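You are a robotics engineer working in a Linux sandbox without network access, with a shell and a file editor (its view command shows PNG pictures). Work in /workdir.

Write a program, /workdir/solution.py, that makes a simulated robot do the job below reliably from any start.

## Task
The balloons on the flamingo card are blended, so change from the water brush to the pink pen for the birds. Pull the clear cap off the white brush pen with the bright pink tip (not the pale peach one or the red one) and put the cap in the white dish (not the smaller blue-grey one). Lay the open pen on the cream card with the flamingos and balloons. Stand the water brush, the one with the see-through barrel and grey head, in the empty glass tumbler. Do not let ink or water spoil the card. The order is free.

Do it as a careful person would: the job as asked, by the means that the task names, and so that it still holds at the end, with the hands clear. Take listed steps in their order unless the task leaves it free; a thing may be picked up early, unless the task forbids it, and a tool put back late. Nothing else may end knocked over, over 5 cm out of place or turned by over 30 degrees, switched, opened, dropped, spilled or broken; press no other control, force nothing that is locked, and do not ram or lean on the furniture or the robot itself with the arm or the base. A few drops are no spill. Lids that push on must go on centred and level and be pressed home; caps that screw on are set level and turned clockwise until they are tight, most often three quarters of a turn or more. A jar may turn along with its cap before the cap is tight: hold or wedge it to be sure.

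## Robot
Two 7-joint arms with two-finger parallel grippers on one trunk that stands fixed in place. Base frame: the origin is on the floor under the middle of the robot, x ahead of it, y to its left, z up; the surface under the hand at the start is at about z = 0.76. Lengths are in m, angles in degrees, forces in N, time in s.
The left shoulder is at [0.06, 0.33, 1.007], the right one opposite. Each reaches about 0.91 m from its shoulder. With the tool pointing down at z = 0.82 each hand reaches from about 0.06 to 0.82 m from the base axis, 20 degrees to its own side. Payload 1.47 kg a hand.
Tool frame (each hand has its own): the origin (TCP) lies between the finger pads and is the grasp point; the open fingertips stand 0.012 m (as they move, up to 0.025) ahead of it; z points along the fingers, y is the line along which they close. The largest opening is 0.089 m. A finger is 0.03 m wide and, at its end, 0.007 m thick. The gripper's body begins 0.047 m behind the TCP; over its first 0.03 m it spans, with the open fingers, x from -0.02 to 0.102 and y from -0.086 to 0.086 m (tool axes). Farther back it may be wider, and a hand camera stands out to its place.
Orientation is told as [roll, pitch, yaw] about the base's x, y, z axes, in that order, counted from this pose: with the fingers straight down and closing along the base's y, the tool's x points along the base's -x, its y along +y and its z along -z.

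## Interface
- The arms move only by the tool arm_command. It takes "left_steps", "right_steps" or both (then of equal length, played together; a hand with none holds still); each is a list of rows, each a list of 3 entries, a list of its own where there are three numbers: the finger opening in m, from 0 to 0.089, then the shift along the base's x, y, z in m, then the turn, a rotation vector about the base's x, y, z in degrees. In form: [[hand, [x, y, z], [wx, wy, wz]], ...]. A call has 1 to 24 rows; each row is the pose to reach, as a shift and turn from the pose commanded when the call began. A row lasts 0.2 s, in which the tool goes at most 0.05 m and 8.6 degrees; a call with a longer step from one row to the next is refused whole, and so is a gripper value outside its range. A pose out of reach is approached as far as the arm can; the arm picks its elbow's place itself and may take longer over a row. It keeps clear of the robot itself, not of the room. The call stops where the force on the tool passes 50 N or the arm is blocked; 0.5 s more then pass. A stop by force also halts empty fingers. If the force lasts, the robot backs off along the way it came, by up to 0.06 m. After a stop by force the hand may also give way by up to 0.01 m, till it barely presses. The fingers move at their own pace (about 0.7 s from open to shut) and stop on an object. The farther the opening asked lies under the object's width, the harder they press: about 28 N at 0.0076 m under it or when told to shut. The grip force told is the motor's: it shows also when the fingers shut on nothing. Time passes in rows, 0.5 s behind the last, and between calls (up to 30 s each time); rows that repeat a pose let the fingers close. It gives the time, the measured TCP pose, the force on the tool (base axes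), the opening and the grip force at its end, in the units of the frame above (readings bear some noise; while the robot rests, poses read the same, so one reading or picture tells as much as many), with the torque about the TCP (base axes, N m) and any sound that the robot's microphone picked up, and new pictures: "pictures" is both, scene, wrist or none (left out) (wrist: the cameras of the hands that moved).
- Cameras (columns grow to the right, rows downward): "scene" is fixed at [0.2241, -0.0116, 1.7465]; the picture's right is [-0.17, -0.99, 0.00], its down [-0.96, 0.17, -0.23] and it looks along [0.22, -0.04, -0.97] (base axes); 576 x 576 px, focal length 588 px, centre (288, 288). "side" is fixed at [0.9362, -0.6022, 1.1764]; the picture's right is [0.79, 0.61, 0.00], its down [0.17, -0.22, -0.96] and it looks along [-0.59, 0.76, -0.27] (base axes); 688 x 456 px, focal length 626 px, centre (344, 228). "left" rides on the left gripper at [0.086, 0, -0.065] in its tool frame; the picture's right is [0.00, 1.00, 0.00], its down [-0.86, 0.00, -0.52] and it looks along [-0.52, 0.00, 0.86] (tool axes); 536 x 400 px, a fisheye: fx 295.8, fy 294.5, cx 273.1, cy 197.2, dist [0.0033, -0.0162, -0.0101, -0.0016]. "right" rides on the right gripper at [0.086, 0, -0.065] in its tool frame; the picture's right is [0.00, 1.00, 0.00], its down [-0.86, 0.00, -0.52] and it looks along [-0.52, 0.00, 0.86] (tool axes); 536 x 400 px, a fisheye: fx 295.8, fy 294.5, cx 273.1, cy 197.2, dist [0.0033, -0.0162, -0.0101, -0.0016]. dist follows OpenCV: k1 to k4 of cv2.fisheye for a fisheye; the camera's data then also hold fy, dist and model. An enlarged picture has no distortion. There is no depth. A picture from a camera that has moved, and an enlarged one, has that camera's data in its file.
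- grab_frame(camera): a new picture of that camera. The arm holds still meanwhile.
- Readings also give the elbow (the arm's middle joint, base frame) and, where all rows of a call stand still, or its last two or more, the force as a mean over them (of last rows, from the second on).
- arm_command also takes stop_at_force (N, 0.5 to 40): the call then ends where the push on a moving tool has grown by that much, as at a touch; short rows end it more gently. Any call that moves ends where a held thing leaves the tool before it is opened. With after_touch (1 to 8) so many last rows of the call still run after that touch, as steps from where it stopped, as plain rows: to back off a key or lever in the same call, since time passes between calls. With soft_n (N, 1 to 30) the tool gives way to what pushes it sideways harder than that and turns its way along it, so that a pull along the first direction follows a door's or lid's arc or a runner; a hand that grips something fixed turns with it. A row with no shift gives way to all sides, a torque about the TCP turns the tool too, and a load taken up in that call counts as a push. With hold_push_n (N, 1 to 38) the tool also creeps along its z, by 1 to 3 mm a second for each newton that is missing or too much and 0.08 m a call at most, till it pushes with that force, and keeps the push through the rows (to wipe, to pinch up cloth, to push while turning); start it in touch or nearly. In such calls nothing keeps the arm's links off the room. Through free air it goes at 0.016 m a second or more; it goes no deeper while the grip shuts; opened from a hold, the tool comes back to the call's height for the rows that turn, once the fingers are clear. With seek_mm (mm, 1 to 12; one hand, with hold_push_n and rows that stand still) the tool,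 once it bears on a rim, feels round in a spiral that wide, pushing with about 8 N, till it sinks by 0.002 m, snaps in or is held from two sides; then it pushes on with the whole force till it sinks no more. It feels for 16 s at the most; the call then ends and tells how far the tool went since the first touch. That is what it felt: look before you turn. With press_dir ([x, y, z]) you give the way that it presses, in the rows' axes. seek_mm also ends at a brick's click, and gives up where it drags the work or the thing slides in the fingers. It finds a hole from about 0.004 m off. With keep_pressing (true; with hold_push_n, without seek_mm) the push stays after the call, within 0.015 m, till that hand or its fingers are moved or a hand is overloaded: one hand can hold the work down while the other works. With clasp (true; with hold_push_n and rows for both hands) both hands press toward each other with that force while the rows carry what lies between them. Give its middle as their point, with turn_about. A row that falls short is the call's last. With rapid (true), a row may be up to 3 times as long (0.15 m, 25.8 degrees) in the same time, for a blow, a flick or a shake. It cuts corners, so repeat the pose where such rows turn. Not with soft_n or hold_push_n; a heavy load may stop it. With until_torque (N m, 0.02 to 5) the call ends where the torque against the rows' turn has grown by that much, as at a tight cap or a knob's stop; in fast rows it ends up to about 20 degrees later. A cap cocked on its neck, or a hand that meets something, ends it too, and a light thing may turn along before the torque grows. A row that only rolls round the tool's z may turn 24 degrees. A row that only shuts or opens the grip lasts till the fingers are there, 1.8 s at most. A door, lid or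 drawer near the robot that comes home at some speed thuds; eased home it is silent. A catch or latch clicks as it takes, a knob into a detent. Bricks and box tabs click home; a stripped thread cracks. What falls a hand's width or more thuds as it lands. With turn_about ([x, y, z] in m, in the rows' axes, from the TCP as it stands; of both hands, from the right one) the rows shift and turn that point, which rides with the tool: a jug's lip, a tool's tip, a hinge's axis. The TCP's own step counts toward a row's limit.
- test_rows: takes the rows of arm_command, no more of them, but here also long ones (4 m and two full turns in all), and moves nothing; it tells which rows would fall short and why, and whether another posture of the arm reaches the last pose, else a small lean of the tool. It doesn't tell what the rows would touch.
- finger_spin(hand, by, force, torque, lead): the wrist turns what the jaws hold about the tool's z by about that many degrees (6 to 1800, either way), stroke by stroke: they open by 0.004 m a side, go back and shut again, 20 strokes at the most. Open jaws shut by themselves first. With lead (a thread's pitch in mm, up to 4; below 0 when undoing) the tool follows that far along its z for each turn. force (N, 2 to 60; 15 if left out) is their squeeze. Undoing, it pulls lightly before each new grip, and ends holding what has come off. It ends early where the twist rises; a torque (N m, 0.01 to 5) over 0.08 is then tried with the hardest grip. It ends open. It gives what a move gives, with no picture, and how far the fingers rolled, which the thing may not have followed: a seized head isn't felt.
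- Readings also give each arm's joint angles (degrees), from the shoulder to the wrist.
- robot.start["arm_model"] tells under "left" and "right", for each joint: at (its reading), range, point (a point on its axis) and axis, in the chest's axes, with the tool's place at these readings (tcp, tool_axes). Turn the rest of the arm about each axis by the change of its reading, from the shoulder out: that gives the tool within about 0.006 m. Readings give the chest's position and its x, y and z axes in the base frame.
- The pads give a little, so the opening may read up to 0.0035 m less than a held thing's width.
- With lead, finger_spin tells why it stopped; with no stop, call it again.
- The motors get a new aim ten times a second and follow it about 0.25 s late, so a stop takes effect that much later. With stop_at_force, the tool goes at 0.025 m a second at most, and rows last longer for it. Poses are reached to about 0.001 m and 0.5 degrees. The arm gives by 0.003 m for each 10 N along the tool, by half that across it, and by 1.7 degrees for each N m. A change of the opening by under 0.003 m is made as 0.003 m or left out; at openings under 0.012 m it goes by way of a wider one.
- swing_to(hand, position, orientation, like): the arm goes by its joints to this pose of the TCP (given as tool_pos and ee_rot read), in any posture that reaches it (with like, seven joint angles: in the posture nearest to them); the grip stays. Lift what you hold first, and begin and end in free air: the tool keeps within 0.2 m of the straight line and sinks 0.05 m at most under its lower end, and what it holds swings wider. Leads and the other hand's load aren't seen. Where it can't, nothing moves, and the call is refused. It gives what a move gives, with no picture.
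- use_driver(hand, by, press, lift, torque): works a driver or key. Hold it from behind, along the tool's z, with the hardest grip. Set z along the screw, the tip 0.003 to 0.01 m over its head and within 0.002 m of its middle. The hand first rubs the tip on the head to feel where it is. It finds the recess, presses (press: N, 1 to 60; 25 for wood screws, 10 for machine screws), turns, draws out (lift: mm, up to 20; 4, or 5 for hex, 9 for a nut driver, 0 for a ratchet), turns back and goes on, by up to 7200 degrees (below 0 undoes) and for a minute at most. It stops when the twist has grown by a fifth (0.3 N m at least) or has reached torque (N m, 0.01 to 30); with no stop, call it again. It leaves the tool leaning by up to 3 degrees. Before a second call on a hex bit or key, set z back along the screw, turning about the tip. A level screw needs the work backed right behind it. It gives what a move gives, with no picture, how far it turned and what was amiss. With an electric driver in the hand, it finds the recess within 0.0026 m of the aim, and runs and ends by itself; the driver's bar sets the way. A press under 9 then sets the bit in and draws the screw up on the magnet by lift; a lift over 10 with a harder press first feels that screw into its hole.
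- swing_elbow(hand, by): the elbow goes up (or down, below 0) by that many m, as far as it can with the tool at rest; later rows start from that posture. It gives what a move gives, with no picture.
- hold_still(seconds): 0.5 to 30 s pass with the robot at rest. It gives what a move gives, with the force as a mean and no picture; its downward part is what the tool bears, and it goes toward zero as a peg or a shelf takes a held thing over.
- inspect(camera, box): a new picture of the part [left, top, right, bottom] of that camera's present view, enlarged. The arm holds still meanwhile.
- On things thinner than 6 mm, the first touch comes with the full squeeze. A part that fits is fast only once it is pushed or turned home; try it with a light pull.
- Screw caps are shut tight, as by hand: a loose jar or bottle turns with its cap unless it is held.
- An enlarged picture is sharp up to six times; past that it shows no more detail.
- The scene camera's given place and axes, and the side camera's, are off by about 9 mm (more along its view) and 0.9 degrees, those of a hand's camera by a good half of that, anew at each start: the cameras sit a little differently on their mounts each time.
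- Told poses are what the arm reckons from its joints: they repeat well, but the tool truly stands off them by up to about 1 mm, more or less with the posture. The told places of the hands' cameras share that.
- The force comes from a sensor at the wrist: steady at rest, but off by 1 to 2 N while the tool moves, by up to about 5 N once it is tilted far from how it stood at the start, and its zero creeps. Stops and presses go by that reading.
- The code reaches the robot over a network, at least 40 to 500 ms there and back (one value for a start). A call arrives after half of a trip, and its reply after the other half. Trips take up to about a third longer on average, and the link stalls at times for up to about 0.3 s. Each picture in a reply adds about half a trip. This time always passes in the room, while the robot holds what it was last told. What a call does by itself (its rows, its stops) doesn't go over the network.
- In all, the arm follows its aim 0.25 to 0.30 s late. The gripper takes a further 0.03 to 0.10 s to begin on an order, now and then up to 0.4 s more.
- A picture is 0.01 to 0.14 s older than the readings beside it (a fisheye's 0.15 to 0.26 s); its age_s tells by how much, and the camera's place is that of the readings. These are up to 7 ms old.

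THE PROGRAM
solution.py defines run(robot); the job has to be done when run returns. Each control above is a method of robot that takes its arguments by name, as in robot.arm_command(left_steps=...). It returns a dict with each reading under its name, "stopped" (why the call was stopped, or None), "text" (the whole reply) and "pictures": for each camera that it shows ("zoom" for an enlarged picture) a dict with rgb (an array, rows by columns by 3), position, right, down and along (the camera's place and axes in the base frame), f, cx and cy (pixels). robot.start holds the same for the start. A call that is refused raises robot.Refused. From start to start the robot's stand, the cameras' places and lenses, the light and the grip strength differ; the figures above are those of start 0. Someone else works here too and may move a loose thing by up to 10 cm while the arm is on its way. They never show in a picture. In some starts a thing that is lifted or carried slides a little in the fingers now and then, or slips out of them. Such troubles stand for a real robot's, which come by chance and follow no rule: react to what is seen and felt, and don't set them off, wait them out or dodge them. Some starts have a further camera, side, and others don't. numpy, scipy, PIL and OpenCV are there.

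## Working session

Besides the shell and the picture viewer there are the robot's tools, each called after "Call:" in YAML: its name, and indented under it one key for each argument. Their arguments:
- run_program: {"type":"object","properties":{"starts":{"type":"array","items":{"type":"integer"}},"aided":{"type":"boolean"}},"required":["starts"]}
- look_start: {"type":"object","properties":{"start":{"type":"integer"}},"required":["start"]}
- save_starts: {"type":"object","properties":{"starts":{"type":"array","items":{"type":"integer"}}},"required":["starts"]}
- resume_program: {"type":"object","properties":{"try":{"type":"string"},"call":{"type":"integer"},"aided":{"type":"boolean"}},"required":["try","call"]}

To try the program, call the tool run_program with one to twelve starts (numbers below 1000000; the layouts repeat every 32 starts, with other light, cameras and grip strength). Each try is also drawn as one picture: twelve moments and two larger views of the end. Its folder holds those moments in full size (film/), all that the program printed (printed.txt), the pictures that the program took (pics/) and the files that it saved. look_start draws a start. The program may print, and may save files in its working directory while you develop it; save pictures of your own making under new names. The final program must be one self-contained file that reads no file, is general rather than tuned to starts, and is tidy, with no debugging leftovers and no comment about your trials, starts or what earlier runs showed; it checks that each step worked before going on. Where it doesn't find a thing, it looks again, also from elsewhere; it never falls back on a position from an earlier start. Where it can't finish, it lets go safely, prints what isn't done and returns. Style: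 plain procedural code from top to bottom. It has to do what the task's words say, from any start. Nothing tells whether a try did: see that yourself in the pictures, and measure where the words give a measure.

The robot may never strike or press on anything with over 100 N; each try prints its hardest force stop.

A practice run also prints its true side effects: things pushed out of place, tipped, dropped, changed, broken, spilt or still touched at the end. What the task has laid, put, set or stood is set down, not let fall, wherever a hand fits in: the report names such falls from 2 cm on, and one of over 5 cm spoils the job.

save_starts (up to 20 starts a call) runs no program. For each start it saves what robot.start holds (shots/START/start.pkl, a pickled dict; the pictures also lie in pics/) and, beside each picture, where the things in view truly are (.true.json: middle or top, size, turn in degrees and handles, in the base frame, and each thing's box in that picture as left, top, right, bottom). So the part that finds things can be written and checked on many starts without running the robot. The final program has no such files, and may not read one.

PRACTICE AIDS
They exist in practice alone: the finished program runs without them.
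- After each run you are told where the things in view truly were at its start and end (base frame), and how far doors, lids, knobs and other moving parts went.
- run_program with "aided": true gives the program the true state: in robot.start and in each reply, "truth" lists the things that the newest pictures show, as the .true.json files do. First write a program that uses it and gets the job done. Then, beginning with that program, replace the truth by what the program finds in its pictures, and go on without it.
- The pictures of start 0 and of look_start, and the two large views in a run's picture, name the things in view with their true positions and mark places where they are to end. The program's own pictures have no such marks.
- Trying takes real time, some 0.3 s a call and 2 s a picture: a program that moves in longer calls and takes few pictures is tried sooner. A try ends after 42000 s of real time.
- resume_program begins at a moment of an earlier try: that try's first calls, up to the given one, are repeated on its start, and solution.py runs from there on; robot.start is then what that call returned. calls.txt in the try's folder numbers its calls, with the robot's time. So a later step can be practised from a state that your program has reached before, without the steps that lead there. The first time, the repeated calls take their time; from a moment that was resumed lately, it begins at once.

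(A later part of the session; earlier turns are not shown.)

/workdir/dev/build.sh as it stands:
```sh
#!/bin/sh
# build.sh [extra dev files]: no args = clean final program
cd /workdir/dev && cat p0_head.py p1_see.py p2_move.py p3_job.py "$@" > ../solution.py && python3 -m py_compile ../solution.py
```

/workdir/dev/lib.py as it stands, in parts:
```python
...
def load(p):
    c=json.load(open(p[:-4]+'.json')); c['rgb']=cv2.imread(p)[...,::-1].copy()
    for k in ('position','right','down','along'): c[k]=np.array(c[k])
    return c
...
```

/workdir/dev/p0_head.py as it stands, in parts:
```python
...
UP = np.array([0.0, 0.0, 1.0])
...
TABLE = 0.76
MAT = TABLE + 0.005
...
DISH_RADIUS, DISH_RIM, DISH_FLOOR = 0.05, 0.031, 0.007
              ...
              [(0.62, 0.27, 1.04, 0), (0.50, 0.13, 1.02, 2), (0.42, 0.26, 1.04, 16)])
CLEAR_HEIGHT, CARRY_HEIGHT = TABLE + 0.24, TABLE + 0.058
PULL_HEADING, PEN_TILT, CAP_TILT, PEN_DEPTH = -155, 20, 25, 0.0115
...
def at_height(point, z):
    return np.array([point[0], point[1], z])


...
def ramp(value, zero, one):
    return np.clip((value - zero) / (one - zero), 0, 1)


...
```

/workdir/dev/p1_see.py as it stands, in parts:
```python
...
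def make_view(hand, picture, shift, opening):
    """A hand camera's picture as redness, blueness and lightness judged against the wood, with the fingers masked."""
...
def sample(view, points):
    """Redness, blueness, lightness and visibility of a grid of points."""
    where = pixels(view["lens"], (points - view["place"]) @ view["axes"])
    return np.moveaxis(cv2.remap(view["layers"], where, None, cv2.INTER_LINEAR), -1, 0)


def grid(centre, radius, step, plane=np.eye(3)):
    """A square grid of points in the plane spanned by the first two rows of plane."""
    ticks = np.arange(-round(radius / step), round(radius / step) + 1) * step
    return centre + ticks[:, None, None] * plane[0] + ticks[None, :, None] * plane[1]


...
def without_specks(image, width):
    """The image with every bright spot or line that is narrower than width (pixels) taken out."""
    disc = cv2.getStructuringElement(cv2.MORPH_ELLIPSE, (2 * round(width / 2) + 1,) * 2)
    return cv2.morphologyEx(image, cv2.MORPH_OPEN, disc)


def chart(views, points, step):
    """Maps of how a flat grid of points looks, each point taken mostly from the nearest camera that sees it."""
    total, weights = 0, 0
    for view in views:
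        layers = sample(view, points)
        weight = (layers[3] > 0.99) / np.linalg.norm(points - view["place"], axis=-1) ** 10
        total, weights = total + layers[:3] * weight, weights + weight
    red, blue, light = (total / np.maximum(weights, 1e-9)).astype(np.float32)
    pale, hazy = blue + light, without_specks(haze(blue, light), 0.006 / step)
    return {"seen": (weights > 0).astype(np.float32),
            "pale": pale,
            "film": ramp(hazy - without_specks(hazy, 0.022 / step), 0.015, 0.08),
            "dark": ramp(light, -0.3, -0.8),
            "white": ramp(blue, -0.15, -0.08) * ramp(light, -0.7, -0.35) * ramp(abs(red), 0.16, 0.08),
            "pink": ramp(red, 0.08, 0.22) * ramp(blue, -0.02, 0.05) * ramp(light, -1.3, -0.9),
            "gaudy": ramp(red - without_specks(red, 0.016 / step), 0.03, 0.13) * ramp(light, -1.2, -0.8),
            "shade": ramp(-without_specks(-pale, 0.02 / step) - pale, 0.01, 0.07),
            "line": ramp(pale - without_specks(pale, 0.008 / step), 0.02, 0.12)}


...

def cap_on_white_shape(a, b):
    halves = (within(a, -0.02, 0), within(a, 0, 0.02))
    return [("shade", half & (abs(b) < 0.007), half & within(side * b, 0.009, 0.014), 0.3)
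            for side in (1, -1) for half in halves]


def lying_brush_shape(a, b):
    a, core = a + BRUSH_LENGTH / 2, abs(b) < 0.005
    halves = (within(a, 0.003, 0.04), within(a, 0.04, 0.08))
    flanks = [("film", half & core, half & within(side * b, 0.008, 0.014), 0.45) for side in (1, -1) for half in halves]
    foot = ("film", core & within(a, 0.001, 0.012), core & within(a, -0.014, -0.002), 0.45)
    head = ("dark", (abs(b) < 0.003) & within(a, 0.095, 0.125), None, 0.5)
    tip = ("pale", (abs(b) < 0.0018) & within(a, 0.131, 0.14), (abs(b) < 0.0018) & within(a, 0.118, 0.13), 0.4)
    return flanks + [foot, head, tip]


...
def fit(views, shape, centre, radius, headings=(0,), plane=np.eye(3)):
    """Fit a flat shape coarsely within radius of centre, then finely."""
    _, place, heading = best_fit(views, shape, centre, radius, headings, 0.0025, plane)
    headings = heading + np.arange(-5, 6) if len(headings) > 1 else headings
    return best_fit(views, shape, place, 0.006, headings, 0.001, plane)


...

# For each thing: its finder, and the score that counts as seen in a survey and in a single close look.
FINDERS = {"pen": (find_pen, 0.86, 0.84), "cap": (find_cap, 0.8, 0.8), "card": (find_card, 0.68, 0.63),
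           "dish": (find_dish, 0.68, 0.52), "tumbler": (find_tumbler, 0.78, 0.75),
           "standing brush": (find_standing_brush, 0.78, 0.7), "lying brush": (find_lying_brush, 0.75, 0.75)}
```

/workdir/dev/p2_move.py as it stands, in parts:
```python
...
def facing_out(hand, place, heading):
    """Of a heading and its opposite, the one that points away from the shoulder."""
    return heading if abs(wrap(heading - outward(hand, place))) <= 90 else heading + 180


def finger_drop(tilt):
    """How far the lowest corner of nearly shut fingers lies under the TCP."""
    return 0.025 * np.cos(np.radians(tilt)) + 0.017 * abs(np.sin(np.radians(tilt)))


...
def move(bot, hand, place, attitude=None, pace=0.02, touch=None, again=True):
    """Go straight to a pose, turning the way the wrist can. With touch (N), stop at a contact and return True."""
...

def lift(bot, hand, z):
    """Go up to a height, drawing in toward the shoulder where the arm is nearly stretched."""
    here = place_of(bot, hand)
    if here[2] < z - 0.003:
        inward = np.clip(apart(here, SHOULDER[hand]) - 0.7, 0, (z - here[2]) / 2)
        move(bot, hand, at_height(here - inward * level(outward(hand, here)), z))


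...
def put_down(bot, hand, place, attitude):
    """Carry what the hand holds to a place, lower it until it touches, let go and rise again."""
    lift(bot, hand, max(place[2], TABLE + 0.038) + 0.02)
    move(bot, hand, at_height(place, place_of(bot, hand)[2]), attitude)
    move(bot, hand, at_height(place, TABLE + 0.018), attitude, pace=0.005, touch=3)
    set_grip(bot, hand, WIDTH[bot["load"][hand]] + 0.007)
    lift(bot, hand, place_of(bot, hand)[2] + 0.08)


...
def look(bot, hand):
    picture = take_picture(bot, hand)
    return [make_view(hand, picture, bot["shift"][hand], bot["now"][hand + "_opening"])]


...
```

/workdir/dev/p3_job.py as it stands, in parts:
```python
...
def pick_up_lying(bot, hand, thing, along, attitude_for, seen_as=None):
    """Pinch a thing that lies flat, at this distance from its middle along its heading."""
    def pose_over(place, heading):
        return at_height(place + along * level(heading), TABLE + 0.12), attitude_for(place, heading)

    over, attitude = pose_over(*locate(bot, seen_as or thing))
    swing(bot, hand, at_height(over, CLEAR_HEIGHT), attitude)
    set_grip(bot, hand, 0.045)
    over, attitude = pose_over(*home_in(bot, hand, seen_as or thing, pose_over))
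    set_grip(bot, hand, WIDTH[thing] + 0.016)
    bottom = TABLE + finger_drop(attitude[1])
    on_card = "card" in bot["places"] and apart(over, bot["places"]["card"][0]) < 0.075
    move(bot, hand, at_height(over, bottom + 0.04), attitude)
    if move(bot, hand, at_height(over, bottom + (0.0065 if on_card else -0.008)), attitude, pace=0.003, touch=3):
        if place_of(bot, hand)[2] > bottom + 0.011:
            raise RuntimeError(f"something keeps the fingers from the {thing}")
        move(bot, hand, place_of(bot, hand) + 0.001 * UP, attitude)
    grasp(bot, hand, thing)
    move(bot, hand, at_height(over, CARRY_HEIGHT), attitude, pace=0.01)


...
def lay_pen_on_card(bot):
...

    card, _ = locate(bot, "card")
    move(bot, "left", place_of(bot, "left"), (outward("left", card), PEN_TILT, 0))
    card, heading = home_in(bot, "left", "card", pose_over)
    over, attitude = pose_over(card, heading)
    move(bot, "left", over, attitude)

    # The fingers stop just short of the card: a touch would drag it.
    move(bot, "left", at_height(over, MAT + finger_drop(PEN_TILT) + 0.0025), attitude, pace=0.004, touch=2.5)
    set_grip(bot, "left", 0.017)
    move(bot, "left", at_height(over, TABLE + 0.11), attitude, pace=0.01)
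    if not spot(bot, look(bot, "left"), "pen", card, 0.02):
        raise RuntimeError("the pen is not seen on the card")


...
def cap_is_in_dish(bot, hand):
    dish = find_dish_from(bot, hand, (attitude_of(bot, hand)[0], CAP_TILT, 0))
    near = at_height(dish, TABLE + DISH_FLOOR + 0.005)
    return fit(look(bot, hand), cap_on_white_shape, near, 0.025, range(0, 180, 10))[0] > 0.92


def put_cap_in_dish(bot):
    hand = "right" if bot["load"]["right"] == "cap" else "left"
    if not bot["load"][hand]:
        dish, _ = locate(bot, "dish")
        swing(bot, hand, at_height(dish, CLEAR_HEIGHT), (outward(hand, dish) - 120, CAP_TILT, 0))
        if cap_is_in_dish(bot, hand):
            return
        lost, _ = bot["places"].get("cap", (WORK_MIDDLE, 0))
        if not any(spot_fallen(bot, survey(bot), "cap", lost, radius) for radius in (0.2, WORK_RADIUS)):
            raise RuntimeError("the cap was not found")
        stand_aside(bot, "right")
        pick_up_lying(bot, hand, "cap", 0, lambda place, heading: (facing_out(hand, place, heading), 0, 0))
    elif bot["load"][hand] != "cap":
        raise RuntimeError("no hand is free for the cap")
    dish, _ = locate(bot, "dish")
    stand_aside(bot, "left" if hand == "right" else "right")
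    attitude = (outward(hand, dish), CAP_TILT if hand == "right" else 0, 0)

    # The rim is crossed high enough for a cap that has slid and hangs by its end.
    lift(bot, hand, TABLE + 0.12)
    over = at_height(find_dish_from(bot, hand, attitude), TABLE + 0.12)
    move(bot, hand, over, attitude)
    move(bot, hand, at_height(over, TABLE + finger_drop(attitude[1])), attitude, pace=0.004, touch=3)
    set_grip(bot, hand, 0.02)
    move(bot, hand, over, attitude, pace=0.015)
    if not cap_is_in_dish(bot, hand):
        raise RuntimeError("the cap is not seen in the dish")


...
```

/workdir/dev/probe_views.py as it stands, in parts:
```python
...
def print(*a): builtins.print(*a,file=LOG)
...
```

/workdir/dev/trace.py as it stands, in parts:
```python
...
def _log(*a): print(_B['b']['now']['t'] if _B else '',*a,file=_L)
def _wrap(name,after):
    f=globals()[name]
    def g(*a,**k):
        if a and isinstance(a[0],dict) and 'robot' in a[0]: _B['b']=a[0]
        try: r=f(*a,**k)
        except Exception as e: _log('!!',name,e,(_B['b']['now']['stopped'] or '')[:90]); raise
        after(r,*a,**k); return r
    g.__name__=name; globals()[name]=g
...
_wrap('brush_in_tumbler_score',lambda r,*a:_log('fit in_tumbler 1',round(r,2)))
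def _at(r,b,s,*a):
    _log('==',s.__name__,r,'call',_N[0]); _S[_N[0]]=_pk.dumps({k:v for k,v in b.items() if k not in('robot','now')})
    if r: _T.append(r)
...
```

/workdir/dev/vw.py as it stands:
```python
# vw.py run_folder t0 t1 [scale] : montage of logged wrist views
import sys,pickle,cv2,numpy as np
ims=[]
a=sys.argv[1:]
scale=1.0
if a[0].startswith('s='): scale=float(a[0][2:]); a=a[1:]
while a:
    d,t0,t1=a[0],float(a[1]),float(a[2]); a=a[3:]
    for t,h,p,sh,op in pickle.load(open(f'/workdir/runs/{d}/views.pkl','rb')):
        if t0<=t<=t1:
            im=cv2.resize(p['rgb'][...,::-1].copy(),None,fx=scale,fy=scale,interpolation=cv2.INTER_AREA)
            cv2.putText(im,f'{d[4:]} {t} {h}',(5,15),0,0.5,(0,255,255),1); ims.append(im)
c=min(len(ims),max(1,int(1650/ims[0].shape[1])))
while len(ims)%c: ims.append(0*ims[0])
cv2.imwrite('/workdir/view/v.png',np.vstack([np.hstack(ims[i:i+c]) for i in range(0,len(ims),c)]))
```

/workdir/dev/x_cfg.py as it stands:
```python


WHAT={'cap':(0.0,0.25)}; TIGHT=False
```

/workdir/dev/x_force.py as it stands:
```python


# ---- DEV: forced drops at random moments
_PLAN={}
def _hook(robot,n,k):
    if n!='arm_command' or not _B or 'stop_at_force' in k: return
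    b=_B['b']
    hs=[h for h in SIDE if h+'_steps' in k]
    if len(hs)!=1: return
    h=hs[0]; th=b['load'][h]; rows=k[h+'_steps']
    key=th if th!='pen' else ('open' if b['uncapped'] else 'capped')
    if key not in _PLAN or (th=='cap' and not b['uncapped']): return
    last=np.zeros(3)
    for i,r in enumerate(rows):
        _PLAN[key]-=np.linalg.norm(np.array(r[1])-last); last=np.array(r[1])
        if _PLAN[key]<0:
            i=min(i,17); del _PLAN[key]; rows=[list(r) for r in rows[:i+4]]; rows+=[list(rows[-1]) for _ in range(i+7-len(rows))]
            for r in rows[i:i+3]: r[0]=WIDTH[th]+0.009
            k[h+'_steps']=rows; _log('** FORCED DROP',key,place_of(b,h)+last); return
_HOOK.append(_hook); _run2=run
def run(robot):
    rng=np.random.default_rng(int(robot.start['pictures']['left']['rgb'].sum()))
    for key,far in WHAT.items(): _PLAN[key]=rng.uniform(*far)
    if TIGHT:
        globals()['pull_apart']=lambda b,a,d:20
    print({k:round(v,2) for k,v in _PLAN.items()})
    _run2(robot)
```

View /workdir/view/v.png

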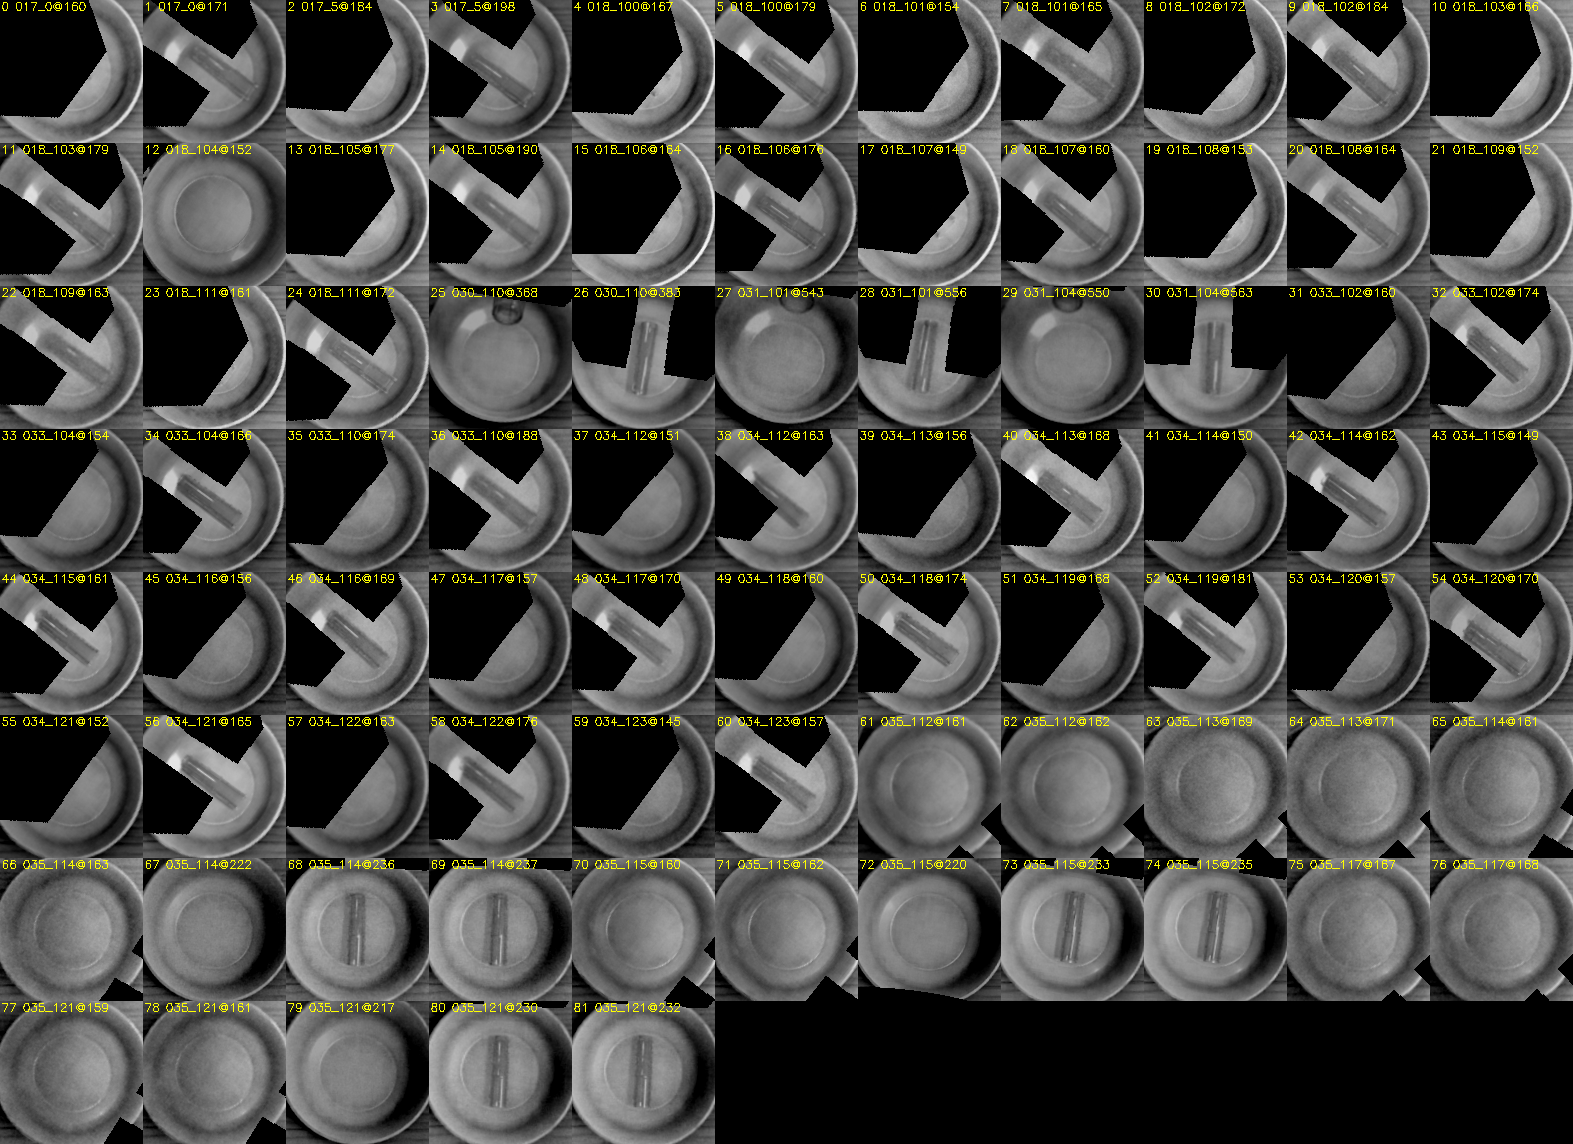

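```bash
cd /workdir; cat > dev/t_dish.py <<'E'
import pickle,numpy as np,cv2
exec(open('/workdir/dev/p0_head.py').read()+open('/workdir/dev/p1_see.py').read())
def rough(view,dish,sig=1.2):
    offsets=grid(np.zeros(3),0.03,0.001)
    _,_,light,clear=(cv2.GaussianBlur(l,(0,0),sig) for l in sample(view,at_height(dish,TABLE+DISH_FLOOR)+offsets))
    floor=(np.linalg.norm(offsets,axis=-1)<0.02)&(clear>0.99)
    if floor.sum()<600: return None
    a,b,_=offsets[floor].T
    sm=np.column_stack([a**i*b**j for i in range(3) for j in range(3-i)])
    return float(np.std(light[floor]-sm@np.linalg.lstsq(sm,light[floor])[0]))
empty={12,25,27,29,61,62,63,64,65,66,67,70,71,72,75,76,77,78,79,31,33,35,37,39,41,43,45,47,49,51,53,55,57,59}
E,F=[],[]
for i,(n,op,a,dish) in enumerate(pickle.load(open('/workdir/dev/dish.pkl','rb'))):
    r=rough(make_view(*a),dish)
    if r is not None: (E if i in empty else F).append((round(r*1000,1),i))
print(sorted(E)); print(sorted(F))
E
python3 dev/t_dish.py
```

```text
[(5.2, 79), (5.5, 12), (5.8, 29), (5.8, 49), (5.9, 25), (6.2, 67), (6.5, 72), (6.7, 27), (7.4, 37), (7.4, 70), (7.4, 71), (7.5, 62), (7.9, 61), (8.0, 41), (8.0, 45), (8.2, 64), (8.3, 76), (8.6, 33), (8.7, 63), (8.8, 75), (9.4, 78), (9.5, 65), (9.7, 66), (9.7, 77)]
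[(23.0, 11), (28.5, 26), (30.9, 20), (31.1, 28), (32.8, 1), (33.4, 5), (34.5, 30), (35.6, 54), (35.7, 24), (36.0, 48), (37.4, 40), (37.6, 7), (37.7, 81), (38.5, 32), (39.2, 80), (40.0, 60), (40.4, 9), (40.7, 14), (40.8, 22), (41.0, 68), (41.0, 73), (41.2, 52), (41.2, 74), (42.1, 69), (42.3, 18), (42.3, 44), (45.1, 36), (45.1, 56), (45.2, 50), (45.7, 3), (46.2, 16), (47.3, 46), (48.7, 42), (50.5, 38), (52.8, 58), (55.4, 34)]
```

```bash
cd /workdir
python3 - <<'E'
v=open('dev/p1_see.py').read()
v=v.replace('''            "shade": ramp(-without_specks(-pale, 0.02 / step) - pale, 0.01, 0.07),
''','')
v=v[:v.index('def cap_on_white_shape')]+v[v.index('def lying_brush_shape'):]
v=v.replace('''# For each thing: its finder''','''def dish_floor_unevenness(view, dish):
    """How far the lightness of the dish's floor departs from the smooth shading that it has when empty."""
    offsets = grid(np.zeros(3), 0.03, 0.001)
    layers = sample(view, at_height(dish, TABLE + DISH_FLOOR) + offsets)
    light, visible = (cv2.GaussianBlur(layer, (0, 0), 1.2) for layer in layers[2:])
    floor = (np.linalg.norm(offsets, axis=-1) < 0.02) & (visible > 0.99)
    a, b, _ = offsets[floor].T
    smooth = np.column_stack([a ** i * b ** j for i in range(3) for j in range(3 - i)])
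    return float(np.std(light[floor] - smooth @ np.linalg.lstsq(smooth, light[floor], rcond=None)[0]))


# For each thing: its finder''')
v=v.replace('"dish": (find_dish, 0.68, 0.52)','"dish": (find_dish, 0.68, 0.58)')
open('dev/p1_see.py','w').write(v)

m=open('dev/p2_move.py').read()
m=m.replace('''def lift(bot''','''def feel_down(bot, hand, place, attitude):
    """Go down to a place, the last stretch very slowly; stop at a touch and return True."""
    return any(move(bot, hand, place + above * UP, attitude, pace, touch=3) for above, pace in ((0.013, 0.004), (0, 0.0012)))


def lift(bot''')
m=m.replace('''    move(bot, hand, at_height(place, TABLE + 0.018), attitude, pace=0.005, touch=3)
''','''    feel_down(bot, hand, at_height(place, TABLE + finger_drop(attitude[1]) - 0.005), attitude)
''')
open('dev/p2_move.py','w').write(m)

s=open('dev/p3_job.py').read()
s=s.replace('''    if move(bot, hand, at_height(over, bottom + (0.0065 if on_card else -0.008)), attitude, pace=0.003, touch=3):''','''    if feel_down(bot, hand, at_height(over, bottom + (0.0065 if on_card else -0.005)), attitude):''')
s=s.replace('''    move(bot, "left", at_height(over, MAT + finger_drop(PEN_TILT) + 0.0025), attitude, pace=0.004, touch=2.5)''','''    feel_down(bot, "left", at_height(over, MAT + finger_drop(PEN_TILT) + 0.0025), attitude)''')
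s=s.replace('''    near = at_height(dish, TABLE + DISH_FLOOR + 0.005)
    return fit(look(bot, hand), cap_on_white_shape, near, 0.025, range(0, 180, 10))[0] > 0.92
''','''    return dish_floor_unevenness(look(bot, hand)[0], dish) > 0.017
''')
s=s.replace('''    lift(bot, hand, TABLE + 0.12)
    over =''','''    over =''')
s=s.replace('''(facing_out(hand, place, heading), 0, 0))
''','''(facing_out(hand, place, heading), 0, 0))
        lift(bot, hand, TABLE + 0.12)
''')
s=s.replace('''    move(bot, hand, at_height(over, TABLE + finger_drop(attitude[1])), attitude, pace=0.004, touch=3)''','''    feel_down(bot, hand, at_height(over, TABLE + DISH_FLOOR + finger_drop(attitude[1]) - 0.002), attitude)''')
s=s.replace("TABLE + 0.12)","LOOK_HEIGHT)")
open('dev/p3_job.py','w').write(s)
h=open('dev/p0_head.py').read()
h=h.replace("CLEAR_HEIGHT, CARRY_HEIGHT = TABLE + 0.24, TABLE + 0.058","CLEAR_HEIGHT, LOOK_HEIGHT, CARRY_HEIGHT = TABLE + 0.24, TABLE + 0.12, TABLE + 0.058")
open('dev/p0_head.py','w').write(h)
t=open('dev/trace.py').read()
t=t.replace("def _at(r","_wrap('dish_floor_unevenness',lambda r,*a:_log('fit uneven 1',round(r,3)))\ndef _at(r")
open('dev/trace.py','w').write(t)
E
grep -n "LOOK_HEIGHT" dev/p3_job.py
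for d in runs/017_* runs/018_* runs/033_* runs/034_* runs/035_*; do echo -n "${d#runs/} "; grep -E "right .* T e" $d/log.txt | head -1 | awk '{printf "%s ", $5}'; grep pen_tip_shape $d/log.txt | head -1 | cut -d' ' -f5- | tr '\n' ' '; grep -E "right .* T e" $d/log.txt | sed -n 2p | awk '{printf "%s ", $5}'; echo; done
```

```text
6:        return at_height(place + along * level(heading), LOOK_HEIGHT), attitude_for(place, heading)
194:        return at_height(place - 0.05 * level(attitude[0]), LOOK_HEIGHT), attitude
216:        lift(bot, hand, LOOK_HEIGHT)
224:    over = at_height(find_dish_from(bot, hand, attitude), LOOK_HEIGHT)
017_start0 -0.14 0.96 [0.445 0.09  0.802] 6.0 0.796] 
017_start5 -0.139 0.96 [0.443 0.093 0.803] 6.0 0.796] 
018_start100 -0.141 0.96 [0.495 0.087 0.794] -6.0 0.796] 
018_start101 -0.14 0.96 [0.445 0.089 0.793] -7.0 0.796] 
018_start102 -0.188 0.96 [0.493 0.042 0.803] 6.0 0.795] 
018_start103 -0.189 0.96 [0.447 0.037 0.793] -6.0 0.795] 
018_start104 -0.09 0.96 [0.494 0.142 0.803] 6.0 0.825] 
018_start105 -0.138 0.96 [0.491 0.092 0.802] 6.0 0.796] 
018_start106 -0.14 0.96 [0.446 0.093 0.802] 6.0 0.796] 
018_start107 -0.19 0.96 [0.496 0.037 0.792] -6.0 0.796] 
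018_start108 -0.189 0.96 [0.442 0.042 0.803] 6.0 0.796] 
018_start109 -0.09 0.96 [0.497 0.137 0.794] -7.0 0.797] 
018_start110 -0.14 0.96 [0.499 0.087 0.794] -6.0 
018_start111 -0.14 0.96 [0.447 0.087 0.795] -5.0 0.796] 
033_start102 -0.189 0.95 [0.486 0.04  0.804] 9.0 0.796] 
033_start104 -0.091 0.95 [0.484 0.139 0.804] 6.0 0.796] 
033_start110 -0.141 0.95 [0.486 0.088 0.805] 9.0 0.796] 
034_start112 -0.188 0.94 [0.485 0.038 0.804] 9.0 0.796] 
034_start113 -0.189 0.96 [0.433 0.041 0.804] 8.0 0.796] 
034_start114 -0.089 0.95 [0.487 0.131 0.787] -15.0 0.796] 
034_start115 -0.14 0.96 [0.486 0.085 0.796] -2.0 0.795] 
034_start116 -0.189 0.95 [0.482 0.037 0.803] 8.0 0.796] 
034_start117 -0.189 0.95 [0.433 0.041 0.805] 8.0 0.796] 
034_start118 -0.089 0.95 [0.486 0.13  0.787] -15.0 0.796] 
034_start119 -0.139 0.96 [0.484 0.089 0.803] 6.0 0.796] 
034_start120 -0.187 0.95 [0.436 0.04  0.799] -2.0 0.798] 
034_start121 -0.089 0.95 [0.486 0.139 0.802] 9.0 0.796] 
034_start122 -0.14 0.95 [0.486 0.087 0.799] -1.0 0.796] 
034_start123 -0.089 0.95 [0.484 0.14  0.803] 9.0 0.795] 
035_start112 -0.189 0.95 [0.485 0.038 0.805] 8.0 
035_start113 -0.189 0.96 [0.433 0.041 0.805] 8.0 
035_start114 -0.089 0.95 [0.487 0.136 0.796] -4.0 
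035_start115 -0.14 0.95 [0.484 0.088 0.803] 8.0 
035_start117 -0.189 0.96 [0.433 0.041 0.805] 8.0 
035_start121 -0.089 0.95 [0.484 0.138 0.802] 9.0 
```

```bash
cd /workdir; for d in runs/017_* runs/018_* runs/033_* runs/034_* runs/035_*; do grep -E "right .* T e" $d/log.txt | head -1 | sed -E 's/.*right \[[^]]* (0\.[0-9]+) *\].*/\1/' | tr '\n' ' '; done; echo; sed -n 128,260p dev/p3_job.py
```

```text
0.886 0.887 0.886 0.886 0.886 0.886 0.887 0.887 0.887 0.887 0.886 0.886 0.887 0.887 0.886 0.886 0.886 0.887 0.886 0.887 0.887 0.887 0.886 0.887 0.885 0.886 0.887 0.886 0.887 0.886 0.886 0.887 0.887 0.886 0.886 
    left_in, right_in = (tool_axes((heading, 0, roll))[:, 2] for heading, _, roll in (left, right))
    free = at_height(tumbler + 0.62 * (dish - tumbler) - [0.02, 0, 0], TABLE)
    move(bot, "left", at_height(free, CARRY_HEIGHT), left)
    middle = at_height(free, CARRY_HEIGHT) + 0.02 * left_in - PEN_GRIP * axis
    grip = middle + PEN_CAP * axis - tool_axes(right) @ CAP_IN_HAND
    move(bot, "right", grip - 0.2 * right_in + 0.06 * axis, (right[0], 10, 30), pace=0.03)
    move(bot, "right", grip - 0.12 * right_in + 0.05 * axis, right, pace=0.03)
    move(bot, "right", grip - 0.04 * right_in, right, pace=0.03)

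    plane = np.array([axis, left_in])
    score, seen, turn = fit(look(bot, "right"), pen_tip_shape, middle, 0.035, range(-18, 19, 6), plane)
    if score < 0.75 or not bot["load"]["left"]:
        raise RuntimeError("the pen's pink tip is not seen in the left hand")
    shift = seen + PEN_CONE * (level(turn)[:2] @ plane - axis) - middle
    move(bot, "right", grip + shift - 0.03 * right_in, right)
    move(bot, "right", grip + shift, right, pace=0.01)
    grasp(bot, "right", "cap")

    # Fingertips alone would slide on the barrel, so the left hand takes it deeper before the pull.
    set_grip(bot, "left", 0.024)
    move(bot, "left", middle + shift + PEN_GRIP * axis - PEN_DEPTH * left_in, left, pace=0.005)
    grasp(bot, "left", "pen")

    slack = -np.dot(bot["now"]["right_contact_force"], axis)
    if any(pull_apart(bot, axis, distance) - slack < 4 for distance in (0.03, 0.008, 0.008)):
        bot["uncapped"] |= all(bot["load"].values())
    if not bot["uncapped"]:
        raise RuntimeError("the fingers slid before the cap came loose")
    pull_apart(bot, axis, 0.04)


def lay_pen_on_card(bot):
    if not bot["load"]["left"]:
        if bot["load"]["right"]:
            raise RuntimeError("the pen is not in the hand")
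        bot["places"].pop("pen", None)
        if apart(locate(bot, "pen")[0], locate(bot, "card")[0]) < 0.022:
            return
        stand_aside(bot, "right")
        pick_up_lying(bot, "left", "pen", PEN_GRIP, lambda _, heading: (heading, PEN_TILT, 0))
    elif abs(attitude_of(bot, "left")[2]) > 10:
        away = at_height(place_of(bot, "left") + [0.08, -0.015, 0], CARRY_HEIGHT)
        move(bot, "left", away, (PULL_HEADING + 10, PEN_TILT, 0))

    # Lengthwise and centred, the pen's wet tip lies beyond the card's edge.
    def pose_over(place, heading):
        heading = facing_out("left", place, heading)
        return at_height(place + PEN_GRIP * level(heading), CARRY_HEIGHT), (heading, PEN_TILT, 0)

    card, _ = locate(bot, "card")
    move(bot, "left", place_of(bot, "left"), (outward("left", card), PEN_TILT, 0))
    card, heading = home_in(bot, "left", "card", pose_over)
    over, attitude = pose_over(card, heading)
    move(bot, "left", over, attitude)

    # The fingers stop just short of the card: a touch would drag it.
    feel_down(bot, "left", at_height(over, MAT + finger_drop(PEN_TILT) + 0.0025), attitude)
    set_grip(bot, "left", 0.017)
    move(bot, "left", at_height(over, TABLE + 0.11), attitude, pace=0.01)
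    if not spot(bot, look(bot, "left"), "pen", card, 0.02):
        raise RuntimeError("the pen is not seen on the card")


def find_dish_from(bot, hand, attitude):
    """Look at the dish from a little short of it, where the fingers do not hide it."""
    def pose_over(place, _):
        return at_height(place - 0.05 * level(attitude[0]), LOOK_HEIGHT), attitude

    return home_in(bot, hand, "dish", pose_over)[0]


def cap_is_in_dish(bot, hand):
    dish = find_dish_from(bot, hand, (attitude_of(bot, hand)[0], CAP_TILT, 0))
    return dish_floor_unevenness(look(bot, hand)[0], dish) > 0.017


def put_cap_in_dish(bot):
    hand = "right" if bot["load"]["right"] == "cap" else "left"
    if not bot["load"][hand]:
        dish, _ = locate(bot, "dish")
        swing(bot, hand, at_height(dish, CLEAR_HEIGHT), (outward(hand, dish) - 120, CAP_TILT, 0))
        if cap_is_in_dish(bot, hand):
            return
        lost, _ = bot["places"].get("cap", (WORK_MIDDLE, 0))
        if not any(spot_fallen(bot, survey(bot), "cap", lost, radius) for radius in (0.2, WORK_RADIUS)):
            raise RuntimeError("the cap was not found")
        stand_aside(bot, "right")
        pick_up_lying(bot, hand, "cap", 0, lambda place, heading: (facing_out(hand, place, heading), 0, 0))
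        lift(bot, hand, LOOK_HEIGHT)
    elif bot["load"][hand] != "cap":
        raise RuntimeError("no hand is free for the cap")
    dish, _ = locate(bot, "dish")
    stand_aside(bot, "left" if hand == "right" else "right")
    attitude = (outward(hand, dish), CAP_TILT if hand == "right" else 0, 0)

    # The rim is crossed high enough for a cap that has slid and hangs by its end.
    over = at_height(find_dish_from(bot, hand, attitude), LOOK_HEIGHT)
    move(bot, hand, over, attitude)
    feel_down(bot, hand, at_height(over, TABLE + DISH_FLOOR + finger_drop(attitude[1]) - 0.002), attitude)
    set_grip(bot, hand, 0.02)
    move(bot, hand, over, attitude, pace=0.015)
    if not cap_is_in_dish(bot, hand):
        raise RuntimeError("the cap is not seen in the dish")


def put_back(bot, hand):
    """Set whatever the hand still holds down where it was taken."""
    if bot["load"][hand]:
        put_down(bot, hand, *bot["taken from"][hand])
    clear_hands(bot)


def attempt(bot, step, *arguments):
    """Run a step; return None if it worked, else what went wrong."""
    try:
        return step(bot, *arguments)
    except (RuntimeError, bot["robot"].Refused) as trouble:
        return str(trouble)


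def run(robot):
    bot = {"robot": robot, "now": robot.start, "grip": dict.fromkeys(SIDE, WIDE_OPEN), "load": dict.fromkeys(SIDE),
           "taken from": {}, "shift": {}, "places": {}, "surveys": [], "uncapped": False}
    undone = dict.fromkeys((stand_brush_in_tumbler, pull_cap_off, lay_pen_on_card, put_cap_in_dish), "the cap is still on")
    for step in [stand_brush_in_tumbler] * 4 + [pull_cap_off] * 4 + [lay_pen_on_card, put_cap_in_dish] * 4:
        if step in undone and (bot["uncapped"] or step in (stand_brush_in_tumbler, pull_cap_off)):
            undone[step] = attempt(bot, step)
            if undone[step] is None:
                del undone[step]
            attempt(bot, clear_hands)
    for hand in ("right", "left"):
        attempt(bot, put_back, hand)
    for step, reason in undone.items():
```

```bash
cd /workdir; python3 dev/vw.py 034_start114 108 142 034_start120 113 150
```

```text
(no output)
```

View /workdir/view/v.png

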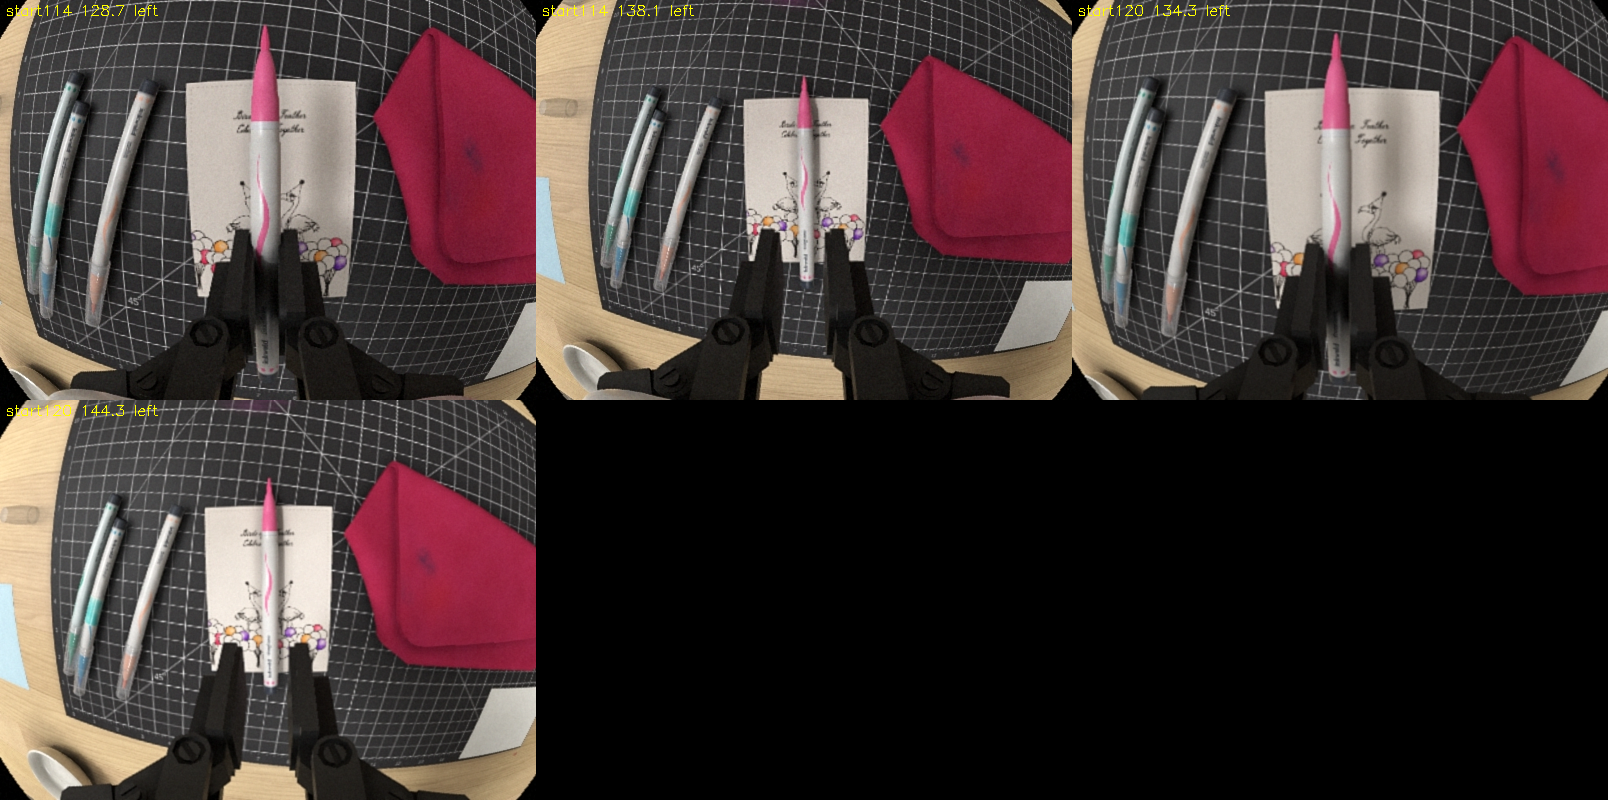

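```bash
cd /workdir; echo "

WHAT={'brush':(0.02,0.3)}; TIGHT=False" > dev/x_cfg.py; dev/build.sh trace.py x_cfg.py x_force.py
```

```text
(no output)
```

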